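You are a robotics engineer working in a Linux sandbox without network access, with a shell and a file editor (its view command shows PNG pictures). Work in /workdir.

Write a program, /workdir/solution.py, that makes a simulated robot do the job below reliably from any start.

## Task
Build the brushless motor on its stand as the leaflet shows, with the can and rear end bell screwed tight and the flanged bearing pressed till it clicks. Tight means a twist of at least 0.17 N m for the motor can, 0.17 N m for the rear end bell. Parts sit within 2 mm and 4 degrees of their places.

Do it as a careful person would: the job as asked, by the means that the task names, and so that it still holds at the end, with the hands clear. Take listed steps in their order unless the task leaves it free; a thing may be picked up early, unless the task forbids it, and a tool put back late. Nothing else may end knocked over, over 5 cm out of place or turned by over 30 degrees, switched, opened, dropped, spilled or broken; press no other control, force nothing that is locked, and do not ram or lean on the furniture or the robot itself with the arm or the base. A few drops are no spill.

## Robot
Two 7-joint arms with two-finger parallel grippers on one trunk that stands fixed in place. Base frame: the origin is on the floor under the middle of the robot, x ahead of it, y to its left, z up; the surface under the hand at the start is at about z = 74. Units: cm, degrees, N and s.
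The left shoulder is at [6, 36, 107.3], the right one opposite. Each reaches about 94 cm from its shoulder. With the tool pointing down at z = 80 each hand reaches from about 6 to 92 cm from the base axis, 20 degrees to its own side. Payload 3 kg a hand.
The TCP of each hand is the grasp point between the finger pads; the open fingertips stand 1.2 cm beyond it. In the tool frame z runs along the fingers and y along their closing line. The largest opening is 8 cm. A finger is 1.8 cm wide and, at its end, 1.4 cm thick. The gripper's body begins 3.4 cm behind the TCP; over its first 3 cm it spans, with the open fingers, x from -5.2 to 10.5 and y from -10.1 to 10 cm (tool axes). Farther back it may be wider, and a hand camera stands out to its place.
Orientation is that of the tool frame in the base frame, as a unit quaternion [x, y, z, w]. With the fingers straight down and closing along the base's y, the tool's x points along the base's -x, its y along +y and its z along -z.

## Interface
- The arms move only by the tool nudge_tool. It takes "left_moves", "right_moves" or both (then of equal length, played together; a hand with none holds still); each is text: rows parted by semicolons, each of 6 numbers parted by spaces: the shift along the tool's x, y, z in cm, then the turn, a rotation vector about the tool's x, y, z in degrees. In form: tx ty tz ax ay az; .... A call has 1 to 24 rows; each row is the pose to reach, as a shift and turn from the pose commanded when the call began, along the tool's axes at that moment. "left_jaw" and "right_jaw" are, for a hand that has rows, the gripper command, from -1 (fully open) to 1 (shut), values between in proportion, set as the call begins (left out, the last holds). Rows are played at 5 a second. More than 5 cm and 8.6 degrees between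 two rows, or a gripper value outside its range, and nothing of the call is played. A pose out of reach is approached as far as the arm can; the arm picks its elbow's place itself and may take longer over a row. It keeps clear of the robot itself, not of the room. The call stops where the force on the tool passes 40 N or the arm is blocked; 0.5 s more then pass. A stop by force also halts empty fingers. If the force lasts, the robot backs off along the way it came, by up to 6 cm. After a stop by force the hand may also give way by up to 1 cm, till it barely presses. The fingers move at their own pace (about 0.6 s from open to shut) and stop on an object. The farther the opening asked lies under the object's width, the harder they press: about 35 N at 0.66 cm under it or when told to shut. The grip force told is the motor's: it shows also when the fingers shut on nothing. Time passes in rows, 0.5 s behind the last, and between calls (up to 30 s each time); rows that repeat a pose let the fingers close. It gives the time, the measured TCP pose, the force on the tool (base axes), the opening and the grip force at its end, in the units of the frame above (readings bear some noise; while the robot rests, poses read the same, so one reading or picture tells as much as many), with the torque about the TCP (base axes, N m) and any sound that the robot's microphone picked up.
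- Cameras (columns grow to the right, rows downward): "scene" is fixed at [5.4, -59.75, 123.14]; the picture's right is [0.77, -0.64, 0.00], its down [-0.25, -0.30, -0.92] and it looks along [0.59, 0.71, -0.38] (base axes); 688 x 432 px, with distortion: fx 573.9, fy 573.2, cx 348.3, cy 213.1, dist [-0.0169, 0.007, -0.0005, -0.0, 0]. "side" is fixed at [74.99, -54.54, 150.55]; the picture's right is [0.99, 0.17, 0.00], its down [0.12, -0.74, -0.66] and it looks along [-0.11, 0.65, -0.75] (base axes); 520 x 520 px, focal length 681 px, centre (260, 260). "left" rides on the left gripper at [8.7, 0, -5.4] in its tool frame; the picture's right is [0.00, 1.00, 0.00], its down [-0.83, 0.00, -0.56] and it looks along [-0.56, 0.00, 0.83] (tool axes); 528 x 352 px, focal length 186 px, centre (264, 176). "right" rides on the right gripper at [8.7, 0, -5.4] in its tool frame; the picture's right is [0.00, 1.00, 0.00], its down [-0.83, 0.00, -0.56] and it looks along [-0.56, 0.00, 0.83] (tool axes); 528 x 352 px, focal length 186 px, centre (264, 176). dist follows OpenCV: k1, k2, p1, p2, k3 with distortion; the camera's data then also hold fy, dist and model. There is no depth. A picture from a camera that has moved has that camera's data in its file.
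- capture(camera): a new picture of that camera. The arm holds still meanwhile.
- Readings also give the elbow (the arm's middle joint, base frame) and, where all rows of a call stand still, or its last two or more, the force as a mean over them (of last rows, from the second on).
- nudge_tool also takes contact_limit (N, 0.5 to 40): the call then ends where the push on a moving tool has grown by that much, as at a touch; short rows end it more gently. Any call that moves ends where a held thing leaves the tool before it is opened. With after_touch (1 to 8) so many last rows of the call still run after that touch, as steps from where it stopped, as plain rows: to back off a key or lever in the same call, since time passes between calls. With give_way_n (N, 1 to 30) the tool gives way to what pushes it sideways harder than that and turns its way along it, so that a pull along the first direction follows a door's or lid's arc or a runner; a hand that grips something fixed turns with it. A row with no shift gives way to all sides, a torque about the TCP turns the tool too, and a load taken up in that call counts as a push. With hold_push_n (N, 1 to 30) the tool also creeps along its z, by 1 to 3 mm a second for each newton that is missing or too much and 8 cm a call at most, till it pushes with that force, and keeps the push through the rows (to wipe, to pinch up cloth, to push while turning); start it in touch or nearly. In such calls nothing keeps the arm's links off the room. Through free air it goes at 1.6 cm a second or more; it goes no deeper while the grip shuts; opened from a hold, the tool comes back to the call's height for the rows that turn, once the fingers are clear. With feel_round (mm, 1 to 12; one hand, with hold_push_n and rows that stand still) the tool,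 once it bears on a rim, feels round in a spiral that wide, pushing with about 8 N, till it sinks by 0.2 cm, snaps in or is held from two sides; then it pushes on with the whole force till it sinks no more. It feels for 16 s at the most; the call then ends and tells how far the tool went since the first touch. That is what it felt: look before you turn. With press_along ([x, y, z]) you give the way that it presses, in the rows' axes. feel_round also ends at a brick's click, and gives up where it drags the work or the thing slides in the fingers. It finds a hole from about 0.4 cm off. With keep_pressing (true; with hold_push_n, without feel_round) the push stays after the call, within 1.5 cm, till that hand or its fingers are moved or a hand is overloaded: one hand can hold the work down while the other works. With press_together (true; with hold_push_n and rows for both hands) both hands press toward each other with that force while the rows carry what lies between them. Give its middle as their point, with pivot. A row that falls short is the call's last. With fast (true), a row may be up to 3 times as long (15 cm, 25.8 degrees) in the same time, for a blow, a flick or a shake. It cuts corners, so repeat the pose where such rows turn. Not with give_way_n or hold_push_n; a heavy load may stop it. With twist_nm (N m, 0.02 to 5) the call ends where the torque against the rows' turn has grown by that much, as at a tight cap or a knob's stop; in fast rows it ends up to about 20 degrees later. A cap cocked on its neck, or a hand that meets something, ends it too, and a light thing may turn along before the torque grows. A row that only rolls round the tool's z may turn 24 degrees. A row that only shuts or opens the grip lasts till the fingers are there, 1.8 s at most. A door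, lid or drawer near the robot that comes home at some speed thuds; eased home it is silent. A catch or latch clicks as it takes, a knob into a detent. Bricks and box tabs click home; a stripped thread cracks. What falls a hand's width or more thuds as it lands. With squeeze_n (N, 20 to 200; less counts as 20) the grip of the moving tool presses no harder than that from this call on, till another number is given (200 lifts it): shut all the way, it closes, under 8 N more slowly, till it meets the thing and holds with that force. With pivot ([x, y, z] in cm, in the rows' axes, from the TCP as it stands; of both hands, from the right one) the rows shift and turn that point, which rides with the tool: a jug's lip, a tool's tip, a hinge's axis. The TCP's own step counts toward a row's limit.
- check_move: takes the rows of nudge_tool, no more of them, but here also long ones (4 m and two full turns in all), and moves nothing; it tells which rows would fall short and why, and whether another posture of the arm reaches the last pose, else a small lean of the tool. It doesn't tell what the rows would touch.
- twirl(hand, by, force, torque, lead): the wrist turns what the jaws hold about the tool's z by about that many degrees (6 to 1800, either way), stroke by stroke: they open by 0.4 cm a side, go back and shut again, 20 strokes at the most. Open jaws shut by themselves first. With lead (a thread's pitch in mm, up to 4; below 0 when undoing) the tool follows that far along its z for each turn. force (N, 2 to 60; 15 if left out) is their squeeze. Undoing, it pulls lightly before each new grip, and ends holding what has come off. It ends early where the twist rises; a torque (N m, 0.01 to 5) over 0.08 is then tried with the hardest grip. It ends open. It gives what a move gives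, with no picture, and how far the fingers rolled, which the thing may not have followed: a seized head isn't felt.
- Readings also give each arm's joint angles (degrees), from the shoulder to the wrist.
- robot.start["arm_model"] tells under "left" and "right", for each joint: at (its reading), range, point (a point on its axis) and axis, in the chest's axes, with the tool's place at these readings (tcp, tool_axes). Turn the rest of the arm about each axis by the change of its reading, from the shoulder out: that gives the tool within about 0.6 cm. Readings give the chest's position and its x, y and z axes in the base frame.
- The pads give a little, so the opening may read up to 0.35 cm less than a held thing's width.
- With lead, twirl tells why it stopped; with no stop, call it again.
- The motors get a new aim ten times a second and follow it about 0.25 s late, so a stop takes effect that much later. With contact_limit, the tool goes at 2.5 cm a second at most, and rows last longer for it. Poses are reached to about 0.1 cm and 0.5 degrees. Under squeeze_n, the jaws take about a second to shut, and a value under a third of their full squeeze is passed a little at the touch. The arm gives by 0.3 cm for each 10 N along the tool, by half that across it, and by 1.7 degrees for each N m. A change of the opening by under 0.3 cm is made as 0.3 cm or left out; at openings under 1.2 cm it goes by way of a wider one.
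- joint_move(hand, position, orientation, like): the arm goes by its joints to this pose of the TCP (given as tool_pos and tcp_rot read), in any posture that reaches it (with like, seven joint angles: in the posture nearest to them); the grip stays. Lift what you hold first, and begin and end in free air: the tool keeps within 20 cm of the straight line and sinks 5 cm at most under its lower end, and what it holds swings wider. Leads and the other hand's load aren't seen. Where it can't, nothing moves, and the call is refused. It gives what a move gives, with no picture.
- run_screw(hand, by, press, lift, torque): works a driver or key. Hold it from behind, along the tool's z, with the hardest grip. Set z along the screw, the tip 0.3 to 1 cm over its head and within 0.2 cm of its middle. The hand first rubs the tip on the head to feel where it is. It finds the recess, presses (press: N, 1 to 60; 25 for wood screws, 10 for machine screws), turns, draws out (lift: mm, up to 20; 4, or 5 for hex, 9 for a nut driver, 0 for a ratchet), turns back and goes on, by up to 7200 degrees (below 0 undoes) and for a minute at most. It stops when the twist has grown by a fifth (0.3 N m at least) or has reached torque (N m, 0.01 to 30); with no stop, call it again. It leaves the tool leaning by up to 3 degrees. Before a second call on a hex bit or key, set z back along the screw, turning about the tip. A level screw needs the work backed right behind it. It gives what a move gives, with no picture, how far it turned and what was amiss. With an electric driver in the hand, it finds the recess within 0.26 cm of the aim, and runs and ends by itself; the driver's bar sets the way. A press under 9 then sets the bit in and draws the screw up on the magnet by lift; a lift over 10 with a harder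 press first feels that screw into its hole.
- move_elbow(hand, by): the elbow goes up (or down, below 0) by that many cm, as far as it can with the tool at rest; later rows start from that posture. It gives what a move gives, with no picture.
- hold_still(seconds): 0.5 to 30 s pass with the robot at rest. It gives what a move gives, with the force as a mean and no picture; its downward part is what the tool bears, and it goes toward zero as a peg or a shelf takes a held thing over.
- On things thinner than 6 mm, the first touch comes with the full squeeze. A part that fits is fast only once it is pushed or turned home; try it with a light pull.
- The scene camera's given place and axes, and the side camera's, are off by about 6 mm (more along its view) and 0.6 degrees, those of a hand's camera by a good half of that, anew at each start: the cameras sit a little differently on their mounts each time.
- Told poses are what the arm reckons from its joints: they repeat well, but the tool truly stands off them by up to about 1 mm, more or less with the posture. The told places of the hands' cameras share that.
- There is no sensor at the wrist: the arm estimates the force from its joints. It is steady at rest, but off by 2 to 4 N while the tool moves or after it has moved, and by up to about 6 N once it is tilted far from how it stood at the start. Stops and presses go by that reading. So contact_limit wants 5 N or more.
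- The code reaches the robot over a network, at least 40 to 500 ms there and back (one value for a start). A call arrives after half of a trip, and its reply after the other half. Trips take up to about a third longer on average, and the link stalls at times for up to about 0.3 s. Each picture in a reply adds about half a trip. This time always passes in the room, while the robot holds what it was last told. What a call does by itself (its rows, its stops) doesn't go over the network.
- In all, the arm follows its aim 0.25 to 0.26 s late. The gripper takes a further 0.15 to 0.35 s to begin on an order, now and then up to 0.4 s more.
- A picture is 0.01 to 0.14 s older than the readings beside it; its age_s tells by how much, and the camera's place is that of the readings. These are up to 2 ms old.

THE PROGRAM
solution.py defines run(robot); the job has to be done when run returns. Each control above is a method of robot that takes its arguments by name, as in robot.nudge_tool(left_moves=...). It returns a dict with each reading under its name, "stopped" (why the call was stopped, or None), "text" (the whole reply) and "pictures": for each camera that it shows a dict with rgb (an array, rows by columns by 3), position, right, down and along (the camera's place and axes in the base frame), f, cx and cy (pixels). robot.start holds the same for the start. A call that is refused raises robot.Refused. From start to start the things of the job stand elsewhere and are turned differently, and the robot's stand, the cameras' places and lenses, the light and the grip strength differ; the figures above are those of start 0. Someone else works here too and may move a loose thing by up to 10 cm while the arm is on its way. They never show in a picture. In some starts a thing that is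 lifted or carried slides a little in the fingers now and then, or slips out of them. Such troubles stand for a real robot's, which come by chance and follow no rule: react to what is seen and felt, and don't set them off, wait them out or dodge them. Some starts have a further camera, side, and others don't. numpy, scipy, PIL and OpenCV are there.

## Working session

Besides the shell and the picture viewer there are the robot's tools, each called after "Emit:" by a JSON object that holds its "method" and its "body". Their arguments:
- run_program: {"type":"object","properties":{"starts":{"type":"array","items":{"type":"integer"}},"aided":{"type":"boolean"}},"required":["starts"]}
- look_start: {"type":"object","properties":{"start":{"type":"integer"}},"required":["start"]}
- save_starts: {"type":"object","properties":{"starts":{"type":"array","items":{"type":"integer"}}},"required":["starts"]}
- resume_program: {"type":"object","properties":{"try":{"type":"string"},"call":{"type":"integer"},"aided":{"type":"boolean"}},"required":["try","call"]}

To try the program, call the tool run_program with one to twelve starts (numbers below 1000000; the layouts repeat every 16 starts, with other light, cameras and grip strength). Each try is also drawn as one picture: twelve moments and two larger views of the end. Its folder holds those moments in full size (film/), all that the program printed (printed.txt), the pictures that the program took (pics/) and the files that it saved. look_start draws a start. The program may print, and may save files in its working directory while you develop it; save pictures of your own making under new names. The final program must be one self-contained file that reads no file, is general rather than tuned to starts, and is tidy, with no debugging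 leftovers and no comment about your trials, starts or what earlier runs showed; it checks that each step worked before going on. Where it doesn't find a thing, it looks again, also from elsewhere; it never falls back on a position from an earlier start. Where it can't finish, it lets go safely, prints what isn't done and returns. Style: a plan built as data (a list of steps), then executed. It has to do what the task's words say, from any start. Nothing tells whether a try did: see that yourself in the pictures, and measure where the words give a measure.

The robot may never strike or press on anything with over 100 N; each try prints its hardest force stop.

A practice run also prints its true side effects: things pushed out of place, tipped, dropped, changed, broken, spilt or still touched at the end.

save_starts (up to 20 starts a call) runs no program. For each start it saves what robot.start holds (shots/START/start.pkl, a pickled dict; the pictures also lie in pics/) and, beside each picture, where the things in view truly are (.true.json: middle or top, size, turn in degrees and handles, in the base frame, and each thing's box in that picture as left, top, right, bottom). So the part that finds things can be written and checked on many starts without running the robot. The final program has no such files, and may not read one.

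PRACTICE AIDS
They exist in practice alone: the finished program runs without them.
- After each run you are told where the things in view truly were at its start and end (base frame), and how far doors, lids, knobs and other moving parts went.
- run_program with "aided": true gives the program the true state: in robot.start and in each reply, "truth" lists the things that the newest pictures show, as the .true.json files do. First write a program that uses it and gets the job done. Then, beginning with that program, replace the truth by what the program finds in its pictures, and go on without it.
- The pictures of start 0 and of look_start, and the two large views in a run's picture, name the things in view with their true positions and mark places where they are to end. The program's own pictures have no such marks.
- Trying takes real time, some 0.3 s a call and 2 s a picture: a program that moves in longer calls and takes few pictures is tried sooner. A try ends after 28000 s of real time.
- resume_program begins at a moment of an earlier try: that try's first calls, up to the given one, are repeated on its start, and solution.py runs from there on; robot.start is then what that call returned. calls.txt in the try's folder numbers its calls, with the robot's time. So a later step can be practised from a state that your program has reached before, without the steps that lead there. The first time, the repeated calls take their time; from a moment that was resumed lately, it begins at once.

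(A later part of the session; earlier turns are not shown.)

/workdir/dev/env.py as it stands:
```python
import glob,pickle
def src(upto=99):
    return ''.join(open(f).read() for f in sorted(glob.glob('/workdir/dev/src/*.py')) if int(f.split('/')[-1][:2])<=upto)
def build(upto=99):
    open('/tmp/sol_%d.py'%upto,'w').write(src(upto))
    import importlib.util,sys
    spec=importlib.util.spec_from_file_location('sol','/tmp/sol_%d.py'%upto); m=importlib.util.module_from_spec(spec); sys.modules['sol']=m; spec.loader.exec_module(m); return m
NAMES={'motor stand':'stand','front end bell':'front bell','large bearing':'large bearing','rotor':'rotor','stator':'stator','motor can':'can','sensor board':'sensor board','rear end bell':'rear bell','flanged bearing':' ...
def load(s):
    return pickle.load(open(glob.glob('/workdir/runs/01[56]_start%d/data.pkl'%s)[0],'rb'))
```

```bash
cd /workdir/dev; cat src/50_plan.py
```

```text
# ---------------------------------------------------------------- choosing moves

HOVER, CEILING = 6.0, 97


@dataclass
class Move:
    """A way to take a thing to a goal.  The grasp is the tool's pose in the thing's frame,
    once that has been given a turn that leaves the thing looking the same."""
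    cost: float
    arm: Arm = None
    symmetry: np.ndarray = None
    grasp: np.ndarray = None
    width: float = 0
    goal: np.ndarray = None
    to_seat: bool = False
    origin: np.ndarray = None
    troubled: bool = False

    def __bool__(self):
        return self.arm is not None

    @property
    def opening(self):
        return opening_for(self.width)

    def undone(self):
        """The move that takes the thing back to where it was picked up."""
        return replace(self, goal=self.origin, to_seat=False)


NO_MOVE = Move(np.inf)


def clearance(tools, opening, obstacles, load=None):
    """How far the hand, and the points of its load, stay from the obstacles at each tool pose.
    The table and the board count as farther, since the fingertips have to go near them,
    and the leaflet as nearer, since its place is less sure."""
    hand, least = hand_shape(round(opening, 1)), np.full(len(tools), 2.0)
    if not len(tools):
        return least
    to_tool = inverse(tools)

    def gaps(shape, points):
        return shape.gap(points.reshape(-1, 3)).reshape(len(points), -1).min(1)

    for body in obstacles:
        to_body = inverse(body.pose) @ tools
        if body.shape.extent > 10:
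            least = np.minimum(least, gaps(body.shape, placed(to_body, hand.hull)) + (-0.3 if body.name == "leaflet" else 0.2))
        else:
            near = np.flatnonzero(gaps(hand, placed(to_tool, body.centre[None])) < body.shape.extent + least)
            if len(near):
                least[near] = np.minimum(least[near], gaps(hand, placed(to_tool[near] @ body.pose, body.shape.hull)))
        if load is not None:
            least = np.minimum(least, gaps(body.shape, placed(to_body, load)))
    return least


def rate(arm, tools, opening, obstacles):
    """The cost of coming to each tool pose along the fingers: higher where
    something went wrong before, and infinite where it cannot be done."""
    lean = angle_between(tools[:, :3, 2], -UP)
    cost = np.where(lean < 63, 0.5 * (lean / 45) ** 2 + 1.5 * arm.misgivings(tools), np.inf)
    for back in (0, HOVER):
        open_to = np.flatnonzero(cost < np.inf)
        if len(open_to):
            cost[open_to] += 0.5 * arm.joints.strain(drawn_back(tools[open_to], back), obstacles)
    for back in (0, 0.4 * HOVER, HOVER):
        open_to = np.flatnonzero(cost < np.inf)
        room = clearance(drawn_back(tools[open_to], back), opening, obstacles)
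        cost[open_to] += np.where(room > 0.25, 0.4 * np.maximum(1.5 - room, 0) ** 2, np.inf)
    return cost


def route(arm, goal, opening, obstacles):
    """A clear way to a pose.  The best is one that goes up, across and down; failing that,
    the shortest one through places over its two ends and over the arm's haven."""
    start, load = arm.pose, placed(arm.hold, arm.load.shape.hull) if arm.load else None
    wanted = min(1.2, clearance(np.array([start, goal]), opening, obstacles, load).min() - 0.15)

    def is_clear(first, second):
        """A leg may begin where the arm is cramped, but not lead there."""
        poses = np.r_[[first], arm.line(first, second, 1.0)]
        if clearance(poses, opening, obstacles, load).min() < wanted:
            return False
        easy = arm.joints.strain(poses[::-2], obstacles) < np.inf
        return easy[0] and (easy[1:] <= easy[:-1]).all()

    def through(stops):
        return np.concatenate([arm.line(*leg) for leg in itertools.pairwise(stops) if not np.allclose(*leg)] + [goal[None]])

    def at_height(pose, height):
        return shifted(pose, max(height - pose[2, 3], 0) * UP)

    for height in np.arange(min(max(start[2, 3], goal[2, 3]), CEILING), CEILING + 1, 3):
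        stops = [start, at_height(start, height), at_height(goal, height), goal]
        if all(is_clear(*leg) for leg in itertools.pairwise(stops)):
            return through(stops)

    havens = [frame((*arm.haven, 0), pose[:3, :3]) for pose in (start, goal, tool_pose(UP))]
    uprights = [tool_pose(pose[:3, 3], attitude(pose)[1]) for pose in (start, goal)]
    stops = np.array([start, goal] + [at_height(pose, height) for pose in (start, goal, *havens, *uprights)
                                      for height in np.linspace(CEILING - 12, CEILING, 4) if height > pose[2, 3] + 1])
    lengths = np.array([[len(arm.line(first, second)) + 2.0 for second in stops] for first in stops])
    barred = (clearance(stops, opening, obstacles, load) < wanted) | (arm.joints.strain(stops, obstacles) == np.inf)
    lengths[2:][barred[2:]] = np.inf
    passable = functools.cache(lambda first, second: is_clear(stops[first], stops[second]))
    while True:
        distances, sources = dijkstra(lengths, indices=0, return_predecessors=True)
        if distances[1] == np.inf:
            arm.aim = goal
            raise Trouble(f"the {arm.name} arm has no clear way")
        path = [1]
        while path[0]:
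            path.insert(0, sources[path[0]])
        blocked = [leg for leg in itertools.pairwise(path) if not passable(*leg)]
        if not blocked:
            return through(stops[path])
        lengths[tuple(np.transpose(blocked))] = np.inf


def end_grasps(name, pitches, upside_down=False):
    """Ways to take a part by its upper end, with the fingertips at one level: (cost, grasp)."""
    tips = frame((PARTS[name].grip - FINGERTIP) * UP)
    if upside_down:
        tips = frame(min(SHAPES[name].top - 0.15, 0.4) * UP, turn(180 * X))
    return [(abs(pitch) / 30 + 4 * back, tips @ frame(back * UP, turn(pitch * Y) @ DOWN)
             @ frame((0.55 * np.sign(pitch), 0, -FINGERTIP - 0.3 * np.tan(np.radians(abs(pitch))))))
            for pitch in {*pitches, *np.negative(pitches)} for back in (0, 0.12, 0.24)]


def side_grasps(name, pitches, heights=None):
    """Ways to take a long part by its waist, or at other heights along its axis."""
    waist = PARTS[name].waist
    return [(back + 0.1 * abs(height - waist), drawn_back(frame(height * UP, turn(pitch * Y) @ DOWN), back))
            for pitch in {*pitches, *np.negative(pitches)} for back in (0, 0.55, 0.8) for height in heights or [waist]]


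def length_grasps(name):
    """Ways to take a lying tube from end to end, by the upper part of its wall."""
    return [(0, frame(0.82 * SHAPES[name].radius * X, turn(90 * Y) @ DOWN @ spun(roll))) for roll in (-90, 90)]


def symmetries(body):
    """Turns about a thing's axis from which it can be held; among them those that keep the fingers level."""
    angles = np.arange(0, 360, 180) if body.name == "stand" else heading(body.pose[2, :3]) + np.arange(0, 360, 6)
    ends = [0, 180] if body.name in REVERSIBLE else [0]
    return np.concatenate([frame(rotation=spun(angles) @ turn(end * X)) for end in ends])


def best_move(arms, scene, name, ways, goals, goal_costs, width=None):
    """The cheapest move that picks a thing up in one of these ways and brings it to one of
    the goals.  Unless it is keyed, it may arrive turned any way about its axis."""
    body, width, keyed = scene.things[name], width or PARTS[name].width, name in KEYED
    turns, picks = symmetries(body), []
    tools = np.concatenate([body.pose @ turns @ grasp for _, grasp in ways])
    askew = np.degrees(np.arcsin(np.abs(tools[:, 2, 1]).clip(0, 1)))
    for arm in arms:
        costs = rate(arm, tools, opening_for(width), scene.bodies()) + (askew / 30) ** 2 + 0.3 * (not arm.at_work)
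        picks += [(cost + ways[number // len(turns)][0], arm, number) for number, cost in enumerate(costs)]
    best, rated = NO_MOVE, {}
    for cost, arm, number in sorted(picks, key=lambda pick: pick[0]):
        if cost + goal_costs.min() >= best.cost:
            break
        way, spin = divmod(number, len(turns))
        symmetry, grasp = (frame(), turns[spin] @ ways[way][1]) if keyed else (turns[spin], ways[way][1])
        key, places = (arm, number if keyed else way), goals @ grasp
        if key not in rated:
            rated[key] = goal_costs + rate(arm, places, opening_for(width), scene.bodies(name))
        totals = cost + rated[key] + 0.002 * np.abs(arm.joints.yaw(places) - arm.joints.yaw(tools[number]))
        if totals.min() < best.cost:
            best = Move(totals.min(), arm, symmetry, grasp, width, goals[totals.argmin()])
    return best


def over_middle(arm, position):
    """The tool pose at a place with the wrist in the middle of its range."""
    return tool_pose(position, arm.joints.bearing(frame(position)) + arm.joints.middle_yaw)


def stroke_start(arm, position):
    """The tool pose from which the wrist has a whole stroke ahead."""
    return over_middle(arm, position) @ frame(rotation=spun(-STROKE / 2))


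def screwing_cost(arm, scene, stand):
    """The cost for an arm of working over a stand at this place."""
    starts = [stroke_start(arm, stand + height * UP) for height in (PARTS["can"].seat + PARTS["can"].grip, 11)]
    tools = np.concatenate([start @ frame(rotation=spun(np.linspace(0, STROKE, 9))) for start in starts])
    return rate(arm, tools, PARTS["can"].opening, [body for body in scene.bodies() if body.shape.extent > 10]).max()


def workers(arms, scene):
    """The arms that can work over the motor, the better one first."""
    costs = {arm: screwing_cost(arm, scene, scene.things["stand"].centre) - 0.3 * arm.at_work for arm in arms}
    return sorted((arm for arm in arms if costs[arm] < np.inf), key=costs.get)


def seat_move(arms, scene, name):
    """How to bring a part straight from where it is to just over its place in the motor."""
    stand = scene.things["stand"]
    yaws = heading(stand.pose[:3, 0]) + np.arange(0, 360, 180 if name in KEYED else 10)
    goals = frame(stand.centre + (PARTS[name].seat + 0.5) * UP, spun(yaws))
    for pitches in ((0,), (15, 30)):
        ways = end_grasps(name, pitches) + (side_grasps(name, (45, 60)) if name == "rotor" else [])
        move = best_move(arms, scene, name, ways, goals, np.zeros(len(goals)))
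        if move:
            break
    return replace(move, to_seat=True)


def free_spots(scene, name, count=12):
    """Places on the board with room for a thing and a hand, and how crowded or far off each is."""
    spots = placed(scene.board.pose, grid(np.linspace(-10, 10, 6), np.linspace(-17, 17, 9), [0]))
    radius = SHAPES[name].radius
    room = np.min([body.gap(spots + 0.5 * UP) for body in scene.bodies(name) if body not in (scene.table, scene.board)], 0)
    costs = (0.08 * np.maximum(radius + 6 - room, 0) ** 2 + 0.01 * np.linalg.norm(spots - scene.things[name].centre, axis=1)
             + 0.01 * np.maximum(16 - np.linalg.norm(spots - scene.things["stand"].centre, axis=1), 0) ** 2)
    best = [number for number in np.argsort(costs) if room[number] > SHAPES[name].extent + 0.5][:count]
    return spots[best], costs[best]


def spot_goals(scene, name, rotation, height, takers, grasps):
    """Poses for a part on the free places, by place and yaw, and the cost of taking it from each."""
    spots, costs = free_spots(scene, name)
    goals = frame(spots[:, None] + height * UP, spun(np.arange(0, 360, 20)) @ rotation)
    ahead = [rate(arm, goals.reshape(-1, 4, 4) @ grasp, PARTS[name].opening, scene.bodies(name))
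             for arm in takers for grasp in grasps]
    if not np.isfinite(ahead).any():
        raise Trouble(f"there is no good place for the {name}")
    return goals, costs[:, None] + np.min(ahead, 0).reshape(goals.shape[:2])


def standing_goals(arms, scene, name):
    """Upright poses on places from which a part can be put in, and their costs."""
    grasps = [grasp for _, grasp in end_grasps(name, (0,))[::2]]
    goals, costs = spot_goals(scene, name, np.eye(3), -SHAPES[name].bottom, workers(arms, scene), grasps)
    return goals.reshape(-1, 4, 4), np.repeat(costs.min(1), costs.shape[1]) - 1


def spot_move(arms, scene, name):
    """How to stand a part upright on a better place; failing that, how to lay it
    where it can be taken aslant and stood up next.  The rotor cannot stand by itself."""
    shape, part, moves = SHAPES[name], PARTS[name], [NO_MOVE]
    if name != "rotor":
        ways = end_grasps(name, (0, 15, 30, 45)) + (side_grasps(name, (45, 60)) if name in LONG else [])
        moves.append(best_move(arms, scene, name, ways, *standing_goals(arms, scene, name)))
    if moves[-1].cost > 3 and name in LONG:
        pitch, back = (60, 0.55) if name == "rotor" else (45, 0)
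        slants = [drawn_back(frame(part.waist * UP, turn(pitch * Y) @ DOWN @ spun(roll)), back) for roll in (0, 180)]
        goals, costs = spot_goals(scene, name, turn(-90 * Y), shape.radius, arms, slants)
        goals, costs = np.r_[goals, goals @ frame(rotation=spun(180))].reshape(-1, 4, 4), np.tile(costs.ravel(), 2)
        for width, heights in LONG[name].items():
            moves.append(best_move(arms, scene, name, side_grasps(name, range(45, 136, 15), heights), goals, costs, width))
        if 2 * shape.top < WIDEST:
            moves.append(best_move(arms, scene, name, length_grasps(name), goals, costs + 0.5, 2 * shape.top))
    return min(moves, key=lambda move: move.cost)


def lift_move(arms, scene, name):
    """How to lift a flat part that lies upside down."""
    goals = scene.things[name].pose @ frame(rotation=spun(np.arange(0, 360, 180 if name in KEYED else 10)))
    ways = end_grasps(name, (0, 15, 30, 45), upside_down=True)
    return best_move(arms, scene, name, ways, goals, np.zeros(len(goals)), 2 * SHAPES[name].radius)


def topple_move(arms, scene, name):
    """How to put a flat part that stands on its rim down aslant, so that it comes to lie."""
    radius, (goals, costs) = SHAPES[name].radius, standing_goals(arms, scene, name)
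    best, tilts = np.argsort(costs, kind="stable")[:72:2], [tilt * axis for tilt in (-40, -20, 20, 40) for axis in (X, Y)]
    goals = np.concatenate([shifted(goals[best] @ frame(rotation=turn(tilt)), (0.3 + radius * np.radians(abs(tilt.sum()))) * UP)
                            for tilt in tilts])
    return best_move(arms, scene, name, side_grasps(name, (60, 75, 90)), goals, np.tile(costs[best], len(tilts)), 2 * radius)


def landing_move(arm, arms, scene, name, grasp):
    """Where an arm is to set down a part that it is handed."""
    goals, costs = standing_goals(arms, scene, name)
    costs = costs + rate(arm, drawn_back(goals @ grasp, 0.6), PARTS[name].opening, scene.bodies(name))
    if costs.min() == np.inf:
        raise Trouble(f"the {arm.name} arm has no place for the {name}")
    goal = goals[costs.argmin()]
    return Move(0, arm, frame(), grasp, 2 * SHAPES[name].radius, goal, origin=goal)


def stand_move(arms, scene):
    """How to shift the stand by as little as lets an arm work over it."""
    stand = scene.things["stand"]
    shifts = np.concatenate([distance * spun(np.arange(0, 360, 30))[:, :, 0] for distance in (3, 4.4, 8)])
    goals = shifted(stand.pose, shifts)
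    others = [body for body in scene.bodies("stand") if body not in (scene.table, scene.board)]
    costs = np.array([min(screwing_cost(arm, scene, goal[:3, 3]) for arm in arms)
                      if min(body.gap(placed(goal, stand.shape.hull)).min() for body in others) > 0.7
                      and scene.board.gap(goal[None, :3, 3] * (1, 1, 0) + (BOARD_LEVEL - 1.5) * UP)[0] < -1.4
                      else np.inf for goal in goals])
    costs += 3 * (np.linalg.norm(shifts, axis=1) > 5)
    return best_move(arms, scene, "stand", end_grasps("stand", (0, 15, 30)), goals, costs)
```

```bash
cd /workdir/dev; cat src/60_job.py; cat t86.py
```

```text
# ---------------------------------------------------------------- the job

# Places to look from, round by round: ahead of the board's middle, to the arm's side of it, and yaw.
STATIONS = (((-4, 11, 0), (3, 14, -90), (3, 7, 70)),
            ((5, 8, -165), (4, 26, 20), (-10, 20, -60)),
            ((8, 4, 0), (-12, 6, 60), (0, 32, -100)))
STATION_HEIGHT = 92
SLACK, SNUG = 0.28, 0.17
SCREWING_GRIP, TIGHT, PLAINLY_TIGHT = 21, 0.2, 0.32
HARDEST_PRESS = 34


class Job:
    """The skills that the plan is made of.  Each raises Trouble unless it has worked."""

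    def __init__(self, robot):
        self.arms = [Arm(robot, "left"), Arm(robot, "right")]
        self.scene, self.searches = Scene(), 0

    # Getting about

    def go(self, arm, goal, opening):
        way = route(arm, goal, arm.width if arm.load else max(opening, arm.width), self.scene.obstacles())
        arm.follow(way, None if arm.load else opening)

    def park(self, *but):
        for arm in self.arms:
            if arm not in but and arm.at_work:
                self.go(arm, arm.rest, WIDEST)
                arm.unwind()

    def travel(self, arm, goal, opening=WIDEST):
        self.park(arm)
        self.go(arm, goal, opening)

    def worker(self):
        for arm in workers(self.arms, self.scene):
            return arm
        raise Trouble("no arm can work over the stand")

    # Looking

    def survey(self):
        scene = self.scene
        for arm in self.arms:
            arm.follow(arm.line(arm.pose, arm.rest), WIDEST)
        views = []
        for place in ((50, 15, 104), (44, 26, 104), (56, 6, 102)):
            for arm in self.arms:
                self.travel(arm, tool_pose(np.multiply(place, (1, arm.side, 1)), lean=20 * Y))
                views.append(arm.look())
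                views[-1].balance_on_fingers()
            scene.board = find_board(views)
            if scene.board:
                break
        else:
            raise Trouble("the parts board is not in sight")
        views += self.look_round(STATIONS[0])
        scene.map_out(views)
        scene.seek(views)
        scene.calibrate(views)
        for stations in STATIONS[1:]:
            if scene.lost:
                views = self.search(stations, views)

    def look_round(self, stations):
        views = []
        for arm in sorted(self.arms, key=lambda arm: not arm.at_work):
            for ahead, aside, yaw in stations:
                place = self.scene.board.centre[:2] + (ahead, aside * arm.side)
                tools = tool_pose(np.linspace((*place, STATION_HEIGHT), (*arm.haven, STATION_HEIGHT), 8), yaw * arm.side)
                costs = rate(arm, tools, WIDEST, self.scene.obstacles()) + 0.5 * np.arange(len(tools))
                if costs.min() < np.inf:
                    self.travel(arm, tools[costs.argmin()])
                    views.append(arm.look())
        return views

    def search(self, stations, earlier):
        """Look from these stations, each time turned a little otherwise."""
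        views = self.look_round(np.add(stations, (0, 0, 25 * (self.searches % 4))))
        self.searches += 1
        self.scene.check(views)
        self.scene.seek(earlier + views)
        return earlier + views

    def locate(self, *names):
        """Look for whatever is lost, and for these things from ever more places."""
        views = []
        for stations in STATIONS:
            if self.scene.lost & set(names if views else MARKS):
                views = self.search(stations, views)
        for name in self.scene.lost & set(names):
            raise Trouble(f"the {name} is nowhere in sight")

    def sight(self, arm, name, views=()):
        """Take a close look at a loose thing or at the motor; gives the views of it so far."""
        scene, views, expected = self.scene, [*views, arm.look()], self.scene.things[name].pose
        scene.check(views[-1:], name)
        if not (scene.sight_motor(views) if name in scene.built else scene.sight(views, name)):
            scene.lose(name)
            scene.mistakes[name].append(expected[:3, 3])
            raise Trouble(f"the {name} is not where it was")
        if np.linalg.norm(twist_between(expected, scene.things[name].pose)[3:]) > 25:
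            raise Trouble(f"the {name} lies otherwise than it seemed to")
        return views

    # Handling

    def approach(self, arm, name, grasp, opening):
        """Bring the open fingers round a thing, looking on the way."""
        body, views = self.scene.things[name], []
        self.travel(arm, drawn_back(body.pose @ grasp, HOVER), opening)
        for back in (HOVER / 2, 0):
            views = self.sight(arm, name, views)
            if arm.feel(drawn_back(body.pose @ grasp, back), limit=8, pace=0.5):
                raise Trouble(f"the fingers met something on the way to the {name}")
        self.sight(arm, name, views)
        arm.settle(body.pose @ grasp)

    def grip(self, arm, name, move):
        arm.shut(PARTS[name].squeeze)
        if not min(move.width, PARTS[name].width) - 0.6 < arm.width < move.width + 0.3:
            arm.open(move.opening)
            raise Trouble(f"the fingers did not close on the {name}")

    def pick(self, name, move):
        arm, body, part = move.arm, self.scene.things[name], PARTS[name]
        body.pose = body.pose @ move.symmetry
        self.approach(arm, name, move.grasp, move.opening)
        if part.dip and body.axis[2] > 0:
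            arm.feel(shifted(body.pose @ move.grasp, -part.dip * UP))
        self.grip(arm, name, move)
        if name == "flanged bearing" and body.axis[2] > 0 and arm.width < part.width - 0.25:
            arm.open(move.opening)
            body.pose = body.pose @ frame(rotation=turn(180 * X))
            raise Trouble(f"the fingers feel no flange, so the {name} lies upside down")
        arm.take(body, replace(move, origin=body.pose))
        self.scene.held.add(name)
        arm.move(shifted(arm.pose, (2 + PEGS.get(name, (0, 0))[1]) * UP), 1)

    def sight_load(self, arm, view):
        """See how the load sits in the fingers, where it may have slid; whether that could be made out.
        A thin part shows its distance poorly, so it is first taken to have slid only along the fingers."""
        load, others, axes, found = view.load, self.scene.bodies(), arm.pose[:3, :3], []
        for along, across in grid([0, -0.6, 0.6, -1.2, 1.2], [0, 0.5, 1, 1.5, 2]):
            load.pose = shifted(arm.load.pose, axes @ (along, 0, across))
            sideways = 0.03 if load.name in THIN and not found else 0.15
            spin = 3 if load.name == "front bell" else 0.5
            fit([view], [([load], [sideways, 0.03, 0.15, 0.5, 3, spin])], others, axes, (6, 4, 2, 1.5))
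            found.append((agreement([view], load, others)[0] - 0.1 * bool(found), load.pose))
            if found[-1][0] > 0.7:
                break
        pose = best_of(found, 0.6 * LEAST_AGREEMENT)
        if pose is not None:
            arm.load.pose, arm.hold = pose, inverse(arm.pose) @ pose
        return pose is not None

    def let_go(self, arm):
        self.scene.held.remove(arm.load.name)
        arm.open(arm.errand.opening)
        arm.move(drawn_back(arm.pose, HOVER), 1.5)

    def set_down(self, arm):
        body, goal = arm.load, arm.errand.goal
        peg = PEGS.get(body.name, (0, 0))[1]
        self.travel(arm, shifted(goal, (2.5 + peg) * UP) @ inverse(arm.hold))
        leeway = 1.0 if self.sight_load(arm, arm.look()) else 2.5
        arm.settle(shifted(goal, (leeway + peg) * UP) @ inverse(arm.hold))
        if not arm.feel(shifted(goal, -0.6 * UP) @ inverse(arm.hold)) or body.centre[2] > goal[2, 3] + leeway:
            raise Trouble(f"the {body.name} did not come to rest on the board")
        self.let_go(arm)
        self.sight(arm, body.name)

    def turn_over(self, name):
        """Pass a flat part that lies upside down from one hand to the other, which then has it the right way up."""
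        move, body = lift_move(self.arms, self.scene, name), self.scene.things[name]
        if not move:
            raise Trouble(f"there is no way to lift the {name}")
        giver, taker = sorted(self.arms, key=lambda arm: arm is not move.arm)
        self.pick(name, move)
        giver.errand = giver.errand.undone()
        self.travel(giver, giver.meeting_pose(0))
        self.sight_load(giver, giver.look())
        crosswise = taker.meeting_pose(90)[:3, :3]
        tool = frame(body.centre + 0.7 * body.axis, turn(swing(crosswise[:, 2], -body.axis)) @ crosswise)
        errand = landing_move(taker, self.arms, self.scene, name, inverse(body.pose) @ tool)
        self.go(taker, drawn_back(tool, HOVER), errand.opening)
        if taker.feel(tool, limit=8, pace=0.5):
            raise Trouble(f"the fingers met something on the way to the {name}")
        self.grip(taker, name, errand)
        giver.open(giver.errand.opening)
        taker.take(body, errand)
        giver.move(drawn_back(giver.pose, HOVER), 1.5)

    # Building

    def make_room(self):
        """See to it that an arm can work over the stand."""
        self.locate("stand")
        stand = self.scene.things["stand"]
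        if min(screwing_cost(arm, self.scene, stand.centre) for arm in self.arms) > 1:
            move = stand_move(self.arms, self.scene)
            if move:
                self.pick("stand", move)
                self.set_down(move.arm)
        self.worker()

    def fetch(self, name):
        """Get a part into a hand that can put it in, by way of a better place if need be."""
        for dearest in (3.5, *[FAR] * 5):
            for arm in self.arms:
                if arm.load and arm.errand.to_seat:
                    return arm
                if arm.load:
                    self.set_down(arm)
            self.locate(name)
            level = self.scene.things[name].axis[2]
            if name in FLAT and level < -0.5:
                self.turn_over(name)
                continue
            move = seat_move(self.arms, self.scene, name)
            if move.cost > dearest:
                detour = topple_move if abs(level) < 0.5 and name not in LONG else spot_move
                move = detour(self.arms, self.scene, name) or move
            if not move:
                break
            self.pick(name, move)
        if name not in self.scene.held:
            self.scene.lose(name)
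        raise Trouble(f"there is no way to take the {name}")

    def put_in(self, name):
        self.locate("stand", name)
        if name not in self.scene.held and self.scene.near_seat(name) and self.ease_in(name):
            return
        arm = self.fetch(name)
        self.insert(arm)
        if not self.scene.sight_seated([arm.look()], name):
            raise Trouble(f"the {name} does not sit right")

    def ease_in(self, name):
        """Look again at a part that is about in its place; whether it sits right.  A bearing
        may be cocked in its bore, so the fingers first centre it, from two sides in turn."""
        arm, scene, part = self.worker(), self.scene, PARTS[name]

        def over_seat(yaw, height):
            return over_middle(arm, scene.seat(name, frame())[:3, 3] + (part.grip + height) * UP) @ frame(rotation=spun(yaw))

        self.travel(arm, over_seat(0, HOVER), part.opening)
        for yaw in (-45, 45) if name in BEARINGS else ():
            self.sight(arm, "stand")
            arm.move(over_seat(yaw, 1.5))
            if not arm.feel(over_seat(yaw, 0.3), limit=8):
                arm.shut(part.squeeze)
                arm.open(part.opening)
            arm.move(over_seat(yaw, HOVER))
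        return scene.sight_seated([arm.look()], name)

    def insert(self, arm):
        scene, body = self.scene, arm.load
        name, part = body.name, PARTS[body.name]

        def over_seat(height):
            return shifted(scene.seat(name, arm.errand.goal), height * UP) @ inverse(arm.hold)

        def left_to_go():
            return body.centre[2] - scene.seat(name, body.pose)[2, 3]

        clear = max(member.crown for member in scene.motor) + 1 - body.shape.bottom - scene.seat(name, body.pose)[2, 3]
        slack = SLACK + 0.7 * part.dip
        for feel_round in (0, 3, 5):
            self.travel(arm, over_seat(clear + 3))
            views = []
            for height in (clear, part.entry + 0.3):
                views = self.sight(arm, "stand", views)
                if not self.sight_load(arm, views[-1]):
                    arm.errand = arm.errand.undone()
                    raise Trouble(f"the {name} has shifted in the fingers")
                arm.feel(over_seat(height), pace=0.5)
            arm.settle(over_seat(left_to_go()))
            arm.feel(over_seat(-0.4))
            if left_to_go() < (SNUG if name in BEARINGS else slack):
                break
            if feel_round:
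                arm.feel_round(feel_round)
                arm.feel(shifted(arm.pose, -(left_to_go() + 0.4) * UP))
                if left_to_go() < slack:
                    break
            arm.move(shifted(arm.pose, (clear - left_to_go()) * UP), 1)
        else:
            arm.errand = arm.errand.undone()
            raise Trouble(f"the {name} does not go in")
        self.let_go(arm)

    def screw(self, name):
        """Screw a part down stroke by stroke and, once it gets stiff, wring it till the fingers slip,
        which they do before the stand turns along.  The torque reading is rough, so it is compared
        with that of the same turn with open fingers, and taken once more if it leaves a doubt."""
        self.locate("stand")
        arm, body, part = self.worker(), self.scene.things[name], PARTS[name]
        grasp = inverse(body.pose) @ stroke_start(arm, body.centre + part.grip * UP)

        def stroke(turning, gripping=True):
            if gripping:
                arm.shut(SCREWING_GRIP)
                if abs(arm.width - part.width) > 0.4:
                    raise Trouble(f"the fingers did not close on the {name}")
            start, felt = arm.joints.yaw(arm.pose), turning()
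            if gripping:
                self.scene.sink(name, LEAD * (start - arm.joints.yaw(arm.pose)) / 360)
                arm.open(part.opening)
            arm.move(body.pose @ grasp)
            self.sight(arm, name)
            arm.settle(body.pose @ grasp)
            return felt

        def torque():
            return stroke(arm.wring) - stroke(arm.wring, False)

        def tight():
            felt = torque()
            return felt > PLAINLY_TIGHT or (felt > TIGHT and torque() > TIGHT)

        self.approach(arm, name, grasp, part.opening)
        if not any(stroke(arm.twist) and tight() for _ in range(12)):
            raise Trouble(f"the {name} does not come tight")
        if self.scene.short_of_home(name) > 0.5 * part.run:
            raise Trouble(f"the {name} jams before it is home")
        self.scene.sink(name)
        arm.move(drawn_back(arm.pose, HOVER))

    def press(self, name):
        if name not in self.scene.built:
            self.put_in(name)
        self.locate("stand")
        arm, body = self.worker(), self.scene.things[name]
        touch = inverse(body.pose) @ over_middle(arm, body.centre + (body.shape.top + FINGERTIP) * UP)
        self.travel(arm, drawn_back(body.pose @ touch, 2))
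        self.sight(arm, name)
        arm.shut(20)
        arm.settle(drawn_back(body.pose @ touch, 0.6))
        arm.heard, free = "", arm.force[2]
        arm.feel(drawn_back(body.pose @ touch, -0.6))
        for _ in range(18):
            if arm.clicked or abs(arm.force[2] - free) > HARDEST_PRESS:
                break
            arm.play(drawn_back(arm.pose, -0.15)[None])
        clicked = arm.clicked
        arm.move(drawn_back(arm.pose, HOVER))
        if not clicked:
            self.scene.built.remove(name)
            raise Trouble(f"the {name} has not clicked")
        self.scene.sink(name)

    def recover(self):
        """Get clear of the work.  What is still in the fingers gets one more go, and is then put back."""
        for arm in sorted(self.arms, key=lambda arm: bool(arm.load)):
            arm.mishaps.append(arm.aim)
            if arm.load and not arm.holding:
                arm.load.pose = shifted(arm.load.pose, (BOARD_LEVEL - arm.load.foot) * UP)
                self.scene.held.remove(arm.load.name)
                self.scene.lose(arm.load.name)
                arm.load = None
            elif arm.load:
                arm.errand = arm.errand.undone() if arm.errand.troubled else replace(arm.errand, troubled=True)
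            rise = min(HOVER, (CEILING if arm.load else STATION_HEIGHT) - arm.pose[2, 3])
            rise = HOVER if arm.pose[2, 2] > -0.3 and not arm.load else rise
            if rise > 0.5:
                if not arm.load:
                    arm.open(min(arm.width + 1.2, WIDEST))
                arm.move(shifted(arm.pose, rise * UP) if arm.load else drawn_back(arm.pose, rise), 1.5)

    def give_up(self):
        for arm in self.arms:
            if arm.load:
                arm.errand = arm.errand.undone()
                self.set_down(arm)
        self.park()


PLAN = [
    ("find the parts", Job.survey),
    ("get at the stand", Job.make_room),
    ("set the front end bell in the stand", Job.put_in, "front bell"),
    ("put in the large bearing", Job.put_in, "large bearing"),
    ("put in the rotor", Job.put_in, "rotor"),
    ("lower the stator over it", Job.put_in, "stator"),
    ("put on the motor can", Job.put_in, "can"),
    ("screw the motor can tight", Job.screw, "can"),
    ("lay the sensor board on", Job.put_in, "sensor board"),
    ("put on the rear end bell", Job.put_in, "rear bell"),
    ("screw the rear end bell tight", Job.screw, "rear bell"),
    ("put in the flanged bearing", Job.put_in, "flanged bearing"),
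    ("press the flanged bearing till it clicks", Job.press, "flanged bearing"),
    ("take the hands away", Job.park),
]
ATTEMPTS = 8


def attempt(robot, action, *arguments):
    """Whether an action went through without trouble."""
    try:
        action(*arguments)
    except (Trouble, robot.Refused) as trouble:
        print(f"Trouble: {trouble}")
        return False
    return True


def run(robot):
    job = Job(robot)
    for number, (_, skill, *arguments) in enumerate(PLAN):
        for _ in range(ATTEMPTS):
            if attempt(robot, skill, job, *arguments):
                break
            attempt(robot, job.recover)
        else:
            attempt(robot, job.give_up)
            print("Not done: " + "; ".join(step[0] for step in PLAN[number:]))
            return
    print("The motor is built.")
from pm import *
j=state('051_start70',None); sc=j.scene
print(sc.built, sc.lost, 'leaflet', sc.leaflet.pose[:3,3], heading(sc.leaflet.pose[:3,1]), 'board', sc.board.centre, heading(sc.board.pose[:3,0]))
print('stator', sc.things['stator'].centre, sc.things['stator'].axis)
```

```bash
cd /workdir/dev; cat src/20_things.py; cat pm.py | head -80
```

```text
# ---------------------------------------------------------------- the things

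# Material: hue and its latitude (degrees), range of saturation and range of brightness after
# white balance, and for the plain ones a tone (how light they are beside each other).
COLOURS = {
    "other": (0, 180, 1, 2, 0, 300, 0.5),
    "table": (120, 22, 0.05, 0.14, 45, 160, 0),
    "board": (180, 20, 0.045, 0.11, 85, 220, 1),
    "paper": (0, 180, -1, 0.04, 100, 300, 1),
    "steel": (0, 180, -1, 0.05, 65, 300, 0.5),
    "dark": (0, 180, -1, 0.16, 0, 90, -1),
    "black": (0, 180, -1, 0.12, 0, 45, -2),
    "red": (-34, 11, 0.25, 1, 15, 220, None),
    "gold": (16, 12, 0.12, 1, 30, 260, None),
    "shaded gold": (16, 16, 0.12, 1, 15, 260, None),
    "blue": (187, 14, 0.22, 1, 20, 220, None),
    "copper": (-13, 11, 0.15, 1, 25, 220, None),
    "orange": (-9, 14, 0.06, 1, 45, 220, None),
    "green": (107, 16, 0.16, 1, 15, 130, -0.7),
    "teal": (140, 22, 0.035, 1, 45, 220, None),
}
MATERIALS = list(COLOURS)
PALE = ("green", "teal")

SHAPES = {
    "stand": Shape(
        Solid("dark", -1.9, -0.68, (5.64, 4.52, 3.81)),
        Solid("dark", -0.68, 1.3, (FAR, 2.82, 2.47), disc(0.65)),
        Solid("dark", 1.3, 1.85, (FAR, 2.82, 2.47), (FAR, 2.57, 2.17)),
        ring("black", -0.68, 1.29, 0.65, 0.63)),
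    "bore": Shape(ring("dark", 1.2, 1.302, 1.4, 0.65), ring("black", -0.68, 1.3, 0.651, 0.62), spacing=0.1),
    "front bell": Shape(
        Solid("red", -0.8, 0.07, (2.48, FAR, 2.08), disc(0.5)),
        ring("steel", 0.12, 0.72, 2.09, 2.03),
        ring("red", 0.07, 0.37, 2.03, 0.5),
        ring("red", 0.37, 0.8, 2.03, 1.15), spacing=0.2),
    "large bearing": Shape(
        ring("steel", -0.35, 0.35, 1.1, 0.93),
        ring("orange", -0.35, 0.35, 0.93, 0.56),
        ring("steel", -0.35, 0.35, 0.56, 0.39),
        ring("black", -0.34, 0.34, 0.39, 0.38), spacing=0.12),
    "rotor": Shape(
        ring("steel", -5, 4.97, 0.38),
        ring("dark", -1.25, 2.46, 1.12),
        ring("gold", 2.46, 3.81, 0.78), spacing=0.2),
    "stator": Shape(
        ring("dark", -1.8, 1.8, 1.98, 1.27),
        ring("copper", 1.8, 2.2, 1.93, 1.3), ring("copper", 2.2, 2.33, 1.78, 1.38),
        ring("copper", -2.2, -1.8, 1.93, 1.3), ring("copper", -2.33, -2.2, 1.78, 1.38), spacing=0.25),
    "can": Shape(
        ring("blue", -3.15, 2.39, 2.47, 2.15),
        ring("blue", 2.34, 2.39, 2.2, 1.95),
        ring("steel", 2.44, 2.95, 2.03, 1.98),
        ring("blue", 2.39, 3.15, 1.98, 1.29)),
    "sensor board": Shape(
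        ring("green", -0.25, -0.08, 1.99, 0.86),
        ring("black", -0.08, 0.24, 1.13, 0.86),
        ring("dark", 0.24, 0.25, 1.13, 0.86), spacing=0.2),
    "rear bell": Shape(
        ring("gold", -0.87, 0.35, 2.48, 2.1), ring("shaded gold", -0.85, 0.35, 2.1, 2.09),
        ring("shaded gold", 0.33, 0.35, 2.09, 0.45),
        ring("gold", 0.35, 0.61, 2.48, 0.45),
        ring("gold", 0.61, 0.87, 2.48, 0.85), spacing=0.25),
    "flanged bearing": Shape(
        ring("steel", -0.35, 0.35, 0.8, 0.7), ring("steel", 0.2, 0.35, 0.95, 0.8),
        ring("teal", -0.35, 0.35, 0.7, 0.48),
        ring("steel", -0.35, 0.35, 0.48, 0.385),
        ring("black", -0.34, 0.34, 0.385, 0.375), spacing=0.1),
    "board": Shape(Solid("board", -0.02, 0, (24.9, 14, 21)), Solid("dark", -3, -0.02, (24.9, 14, 21)), spacing=1.0),
    "table": Shape(box("table", (-60, 60), (-70, 70), (-3, 0)), spacing=10),
    "resting arm": Shape(box("other", (-28, 28), (-15, 15), (0, 50)), spacing=10),
    "leaflet": Shape(box("paper", (-0.1, 20), (-22, 22), (-0.3, 31)), spacing=3),
}

# The materials that give each thing away, in the order in which they are sought.
MARKS = {
    "can": ["blue"], "front bell": ["red"], "rear bell": ["gold"], "stator": ["copper"],
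    "stand": ["dark"], "rotor": ["dark"], "sensor board": ["green"],
    "large bearing": ["orange", "steel"], "flanged bearing": ["teal", "steel"],
}
VIVID = ("can", "front bell", "rear bell", "stator")
BEARINGS = ("large bearing", "flanged bearing")
THIN = (*BEARINGS, "sensor board")
KEYED = ("stand", "front bell")
REVERSIBLE = ("stator", "large bearing")
FLAT = ("front bell", "sensor board", "rear bell", "flanged bearing")

# The parts that can lie on their sides: their widths, and the heights at which each width can be held.
LONG = {"can": {5.0: (-2.2, 0, 2.2)}, "stator": {4.0: (-1.5, 0, 1.5)}, "rotor": {2.26: (0, 1.2), 0.76: (-4, -3, 4.9)}}

# The board's pegs: how high each holds its part, its own height and its radius.
PEGS = {"large bearing": (0.6, 0.6, 0.75), "flanged bearing": (0.6, 0.6, 0.7),
        "sensor board": (0.9, 0.9, 1.2), "rotor": (0, 2.4, 0.75)}


def opening_for(width):
    return min(width + 1.8, WIDEST)


@dataclass(frozen=True)
class Part:
    """How a part is held and where it goes.  Heights are along its axis, from its middle."""
    width: float        # between the fingers
    squeeze: float
    grip: float         # height of the TCP when it is held end on
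    waist: float = 0    # height of the TCP when it is held aslant
    onto: str = ""      # what centres it
    entry: float = 0    # height over its seat at which it first meets something
    seat: float = 0     # height of its middle over the stand's when it has been set on
    run: float = 0      # how much farther it goes when it is screwed or pressed home
    dip: float = 0      # how much lower the fingers go for a thin part, unless they touch what it lies on

    @property
    def opening(self):
        return opening_for(self.width)


PARTS = {
    "stand": Part(4.95, 60, 1.2),
    "front bell": Part(4.18, 25, 1.45, onto="stand", entry=0.6, seat=2.1),
    "large bearing": Part(2.2, 20, 1.2, onto="front bell", entry=0.4, seat=2.85),
    "rotor": Part(2.26, 30, 2.2, 1.2, onto="large bearing", entry=3.3, seat=4.9),
    "stator": Part(4.0, 30, 1.8, 0.5, onto="rotor", entry=4.5, seat=5.3),
    "can": Part(5.0, 35, 2.05, 1.2, onto="stator", entry=5.2, seat=5.65, run=0.3),
    "sensor board": Part(4.0, 20, 1.15, onto="can", entry=1.4, seat=8.75, dip=0.3),
    "rear bell": Part(5.0, 30, 0.7, onto="can", entry=0.8, seat=9.1, run=0.3),
    "flanged bearing": Part(1.9, 20, 1.2, onto="rear bell", entry=0.4, seat=9.85, run=0.1),
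}

TABLE_LEVEL, BOARD_LEVEL = 74.0, 74.8
WORK_AREA = ((25, 100), (-45, 55))
LEAFLET_LEAN = 30
FINGERTIP, WIDEST = 1.25, 8.0
BOARD_COLOUR, FINGER_COLOUR = (115, 128, 142), (105, 108, 107)


@functools.cache
def hand_shape(opening):
    """The room that a hand takes up, in its tool frame."""
    fingers = [box("other", (-half, half), (side * opening / 2, side * (opening / 2 + thickness)), zs)
               for side in (-1, 1) for half, thickness, zs in ((0.9, 1.4, (-1, FINGERTIP)), (1.05, 2.7, (-3.4, -1)))]
    return Shape(*fingers,
                 box("other", (-2.4, 2.4), (-10.4, 10.4), (-6, -3.3)), box("other", (-3.4, 3.4), (-10.6, 10.6), (-10, -6)),
                 box("other", (-5.5, -2.4), (-2.5, 2.5), (-9.5, -4.2)), box("other", (7.5, 11.4), (-1.5, 1.5), (-8.4, -4.2)),
                 box("other", (2.4, 8.5), (-1, 1), (-11, -6.2)),
                 ring("other", -15.5, -10, 8.5), ring("other", -30, -15.5, 7), spacing=3)


def finger_shapes(opening):
    """The pads of a hand, and what else of it stands in its camera's view."""
    pads, rest = [], [box("other", (-2.2, 2.1), (-10.2, 10.2), (-6, -3.5))]
    for side in (-1, 1):
        def across(inner, outer):
            return side * (opening / 2 + inner), side * (opening / 2 + outer)
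        pads.append(box("black", (-0.88, 0.88), across(0.25, 0.935), (-0.57, 0.925)))
        rest += [box("black", (-0.89, 0.89), across(-0.05, 0.25), (-0.58, 0.935)),
                 box("steel", (-0.87, 0.87), across(0.935, 1.35), (-0.62, 0.915)),
                 box("steel", (-0.87, 0.87), across(1.0, 2.0), (-1.7, -0.62)),
                 box("other", (-1.05, 1.05), across(1.3, 2.6), (-2.6, -1.4)),
                 box("other", (-1.1, 1.1), across(0.9, 2.9), (-3.5, -2.6))]
    return Shape(*pads, spacing=0.15), Shape(*rest, spacing=3)


@dataclass(eq=False)
class Body:
    """A thing in the room."""
    name: str
    shape: Shape
    pose: np.ndarray

    @property
    def centre(self):
        return self.pose[:3, 3]

    @property
    def axis(self):
        return self.pose[:3, 2]

    def copy(self):
        return replace(self)

    def gap(self, points):
        return self.shape.gap(placed(inverse(self.pose), points))

    @property
    def foot(self):
        return placed(self.pose, self.shape.brinks)[:, 2].min()

    @property
    def crown(self):
        return placed(self.pose, self.shape.brinks)[:, 2].max()


def carry(group, pose):
    """Bring the first body of a group to a pose, and the others along with it."""
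    move = pose @ inverse(group[0].pose)
    for body in group:
        body.pose = move @ body.pose
"""post-mortem helpers"""
from env import *
S=build(89); globals().update({k:v for k,v in vars(S).items() if k[:2]!="__"})
import sys,time,os
np.set_printoptions(precision=2,suppress=True,linewidth=200)
def rundir(r): return '/workdir/runs/'+r if os.path.isdir('/workdir/runs/'+r) else sorted(glob.glob('/workdir/runs/%s*'%r))[-1]
def view(r,n):
    d=pickle.load(open('%s/v%03d.pkl'%(rundir(r),n),'rb')); rgb=cv2.imread('%s/v%03d.jpg'%(rundir(r),n))[:,:,::-1].copy()
    c=Camera(); c.error,c.gain=d['error'],d['gain']; T=d['told']
    v=View(dict(rgb=rgb,position=T[:3,3],right=T[:3,0],down=T[:3,1],along=T[:3,2],f=d['f'],cx=d['middle'][0]+.5,cy=d['middle'][1]+.5),c,d['width']); v.d=d; return v
class R: pass
def state(r,tag=None):
    fs=sorted(glob.glob(rundir(r)+'/state_%s*.pkl'%('' if tag is None else '%03d'%tag)))
    st=pickle.load(open(fs[0],'rb')); rb=R(); rb.start=st['start']; j=Job(rb); sc=j.scene
    sc.board=Body('board',SHAPES['board'],st['board']); sc.leaflet=None if st['leaflet'] is None else Body('leaflet',SHAPES['leaflet'],st['leaflet']); sc.table_sides=st['sides']
    sc.things={n:Body(n,SHAPES[n],p) for n,p in st['things'].items()}; sc.built=st['built']; sc.lost=st['lost']
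    sc.pegs=[Body('peg',Shape(ring('dark',0,h,r_),ring('dark',h,h+.7*(h<2),.45*r_)),p) for p,h,r_ in st['pegs']]
    for a,(e,g),(rd,w,o) in zip(j.arms,st['cams'],st['arms']): a.camera.error,a.camera.gain,a.reading,a.width,a.offsets=e,g,rd,w,o
    j.truth=st['truth']; return j
def at(j,v):
    for n,p in v.d['things'].items():
        j.scene.things.setdefault(n,Body(n,SHAPES[n],p)).pose=p
def overlay(v,bodies,others,around=None,half=70,zoom=3):
    c=v.project(around if around is not None else bodies[0].centre)[0].round().astype(int) if bodies or around is not None else np.array([264,176])
    x0,y0=np.clip(c-half,0,v.size-2*half)
    im=cv2.resize(v.rgb[y0:y0+2*half,x0:x0+2*half,::-1].copy(),None,fx=zoom,fy=zoom,interpolation=cv2.INTER_CUBIC)
    for b in bodies:
        pts,_,off,ln,cl=v.edge_offsets(b,others,2)
        for p,o,k in zip(v.project(pts)[0] if len(pts) else [],off,cl):
            q=((p-(x0,y0)+.5)*zoom).astype(int); cv2.circle(im,tuple(int(x) for x in q),1,(0,255,0) if abs(o)<1 and k>.3 else (0,0,255),-1)
    return im
def sheet(ims,cols=3):
    while len(ims)%cols: ims.append(np.zeros_like(ims[0]))
    cv2.imwrite('/workdir/v/a.png',np.vstack([np.hstack(ims[i:i+cols]) for i in range(0,len(ims),cols)]))
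```

```bash
cd /workdir; ls runs/053_start86 runs/053_start86/film; ls runs/053_start86/pics | tail -5; tail -5 runs/053_start86/calls.txt | cut -c1-200; grep -n "stop\|leaves\|left" runs/053_start86/calls.txt | cut -c1-100 | head -0; wc -l runs/053_start86/calls.txt
```

```text
runs/053_start86:
calls.txt
film
film.png
pics
printed.txt
solution.py

runs/053_start86/film:
00_0s.png
01_20s.png
02_48s.png
03_98s.png
04_126s.png
05_162s.png
06_207s.png
07_242s.png
08_307s.png
09_370s.png
10_471s.png
11_536s.png
238_left.png
240_left.json
240_left.png
243_left.json
243_left.png
206 511.0 s nudge_tool
207 511.1 s capture
208 522.5 s nudge_tool
209 526.3 s nudge_tool
210 536.1 s joint_move
210 runs/053_start86/calls.txt
```

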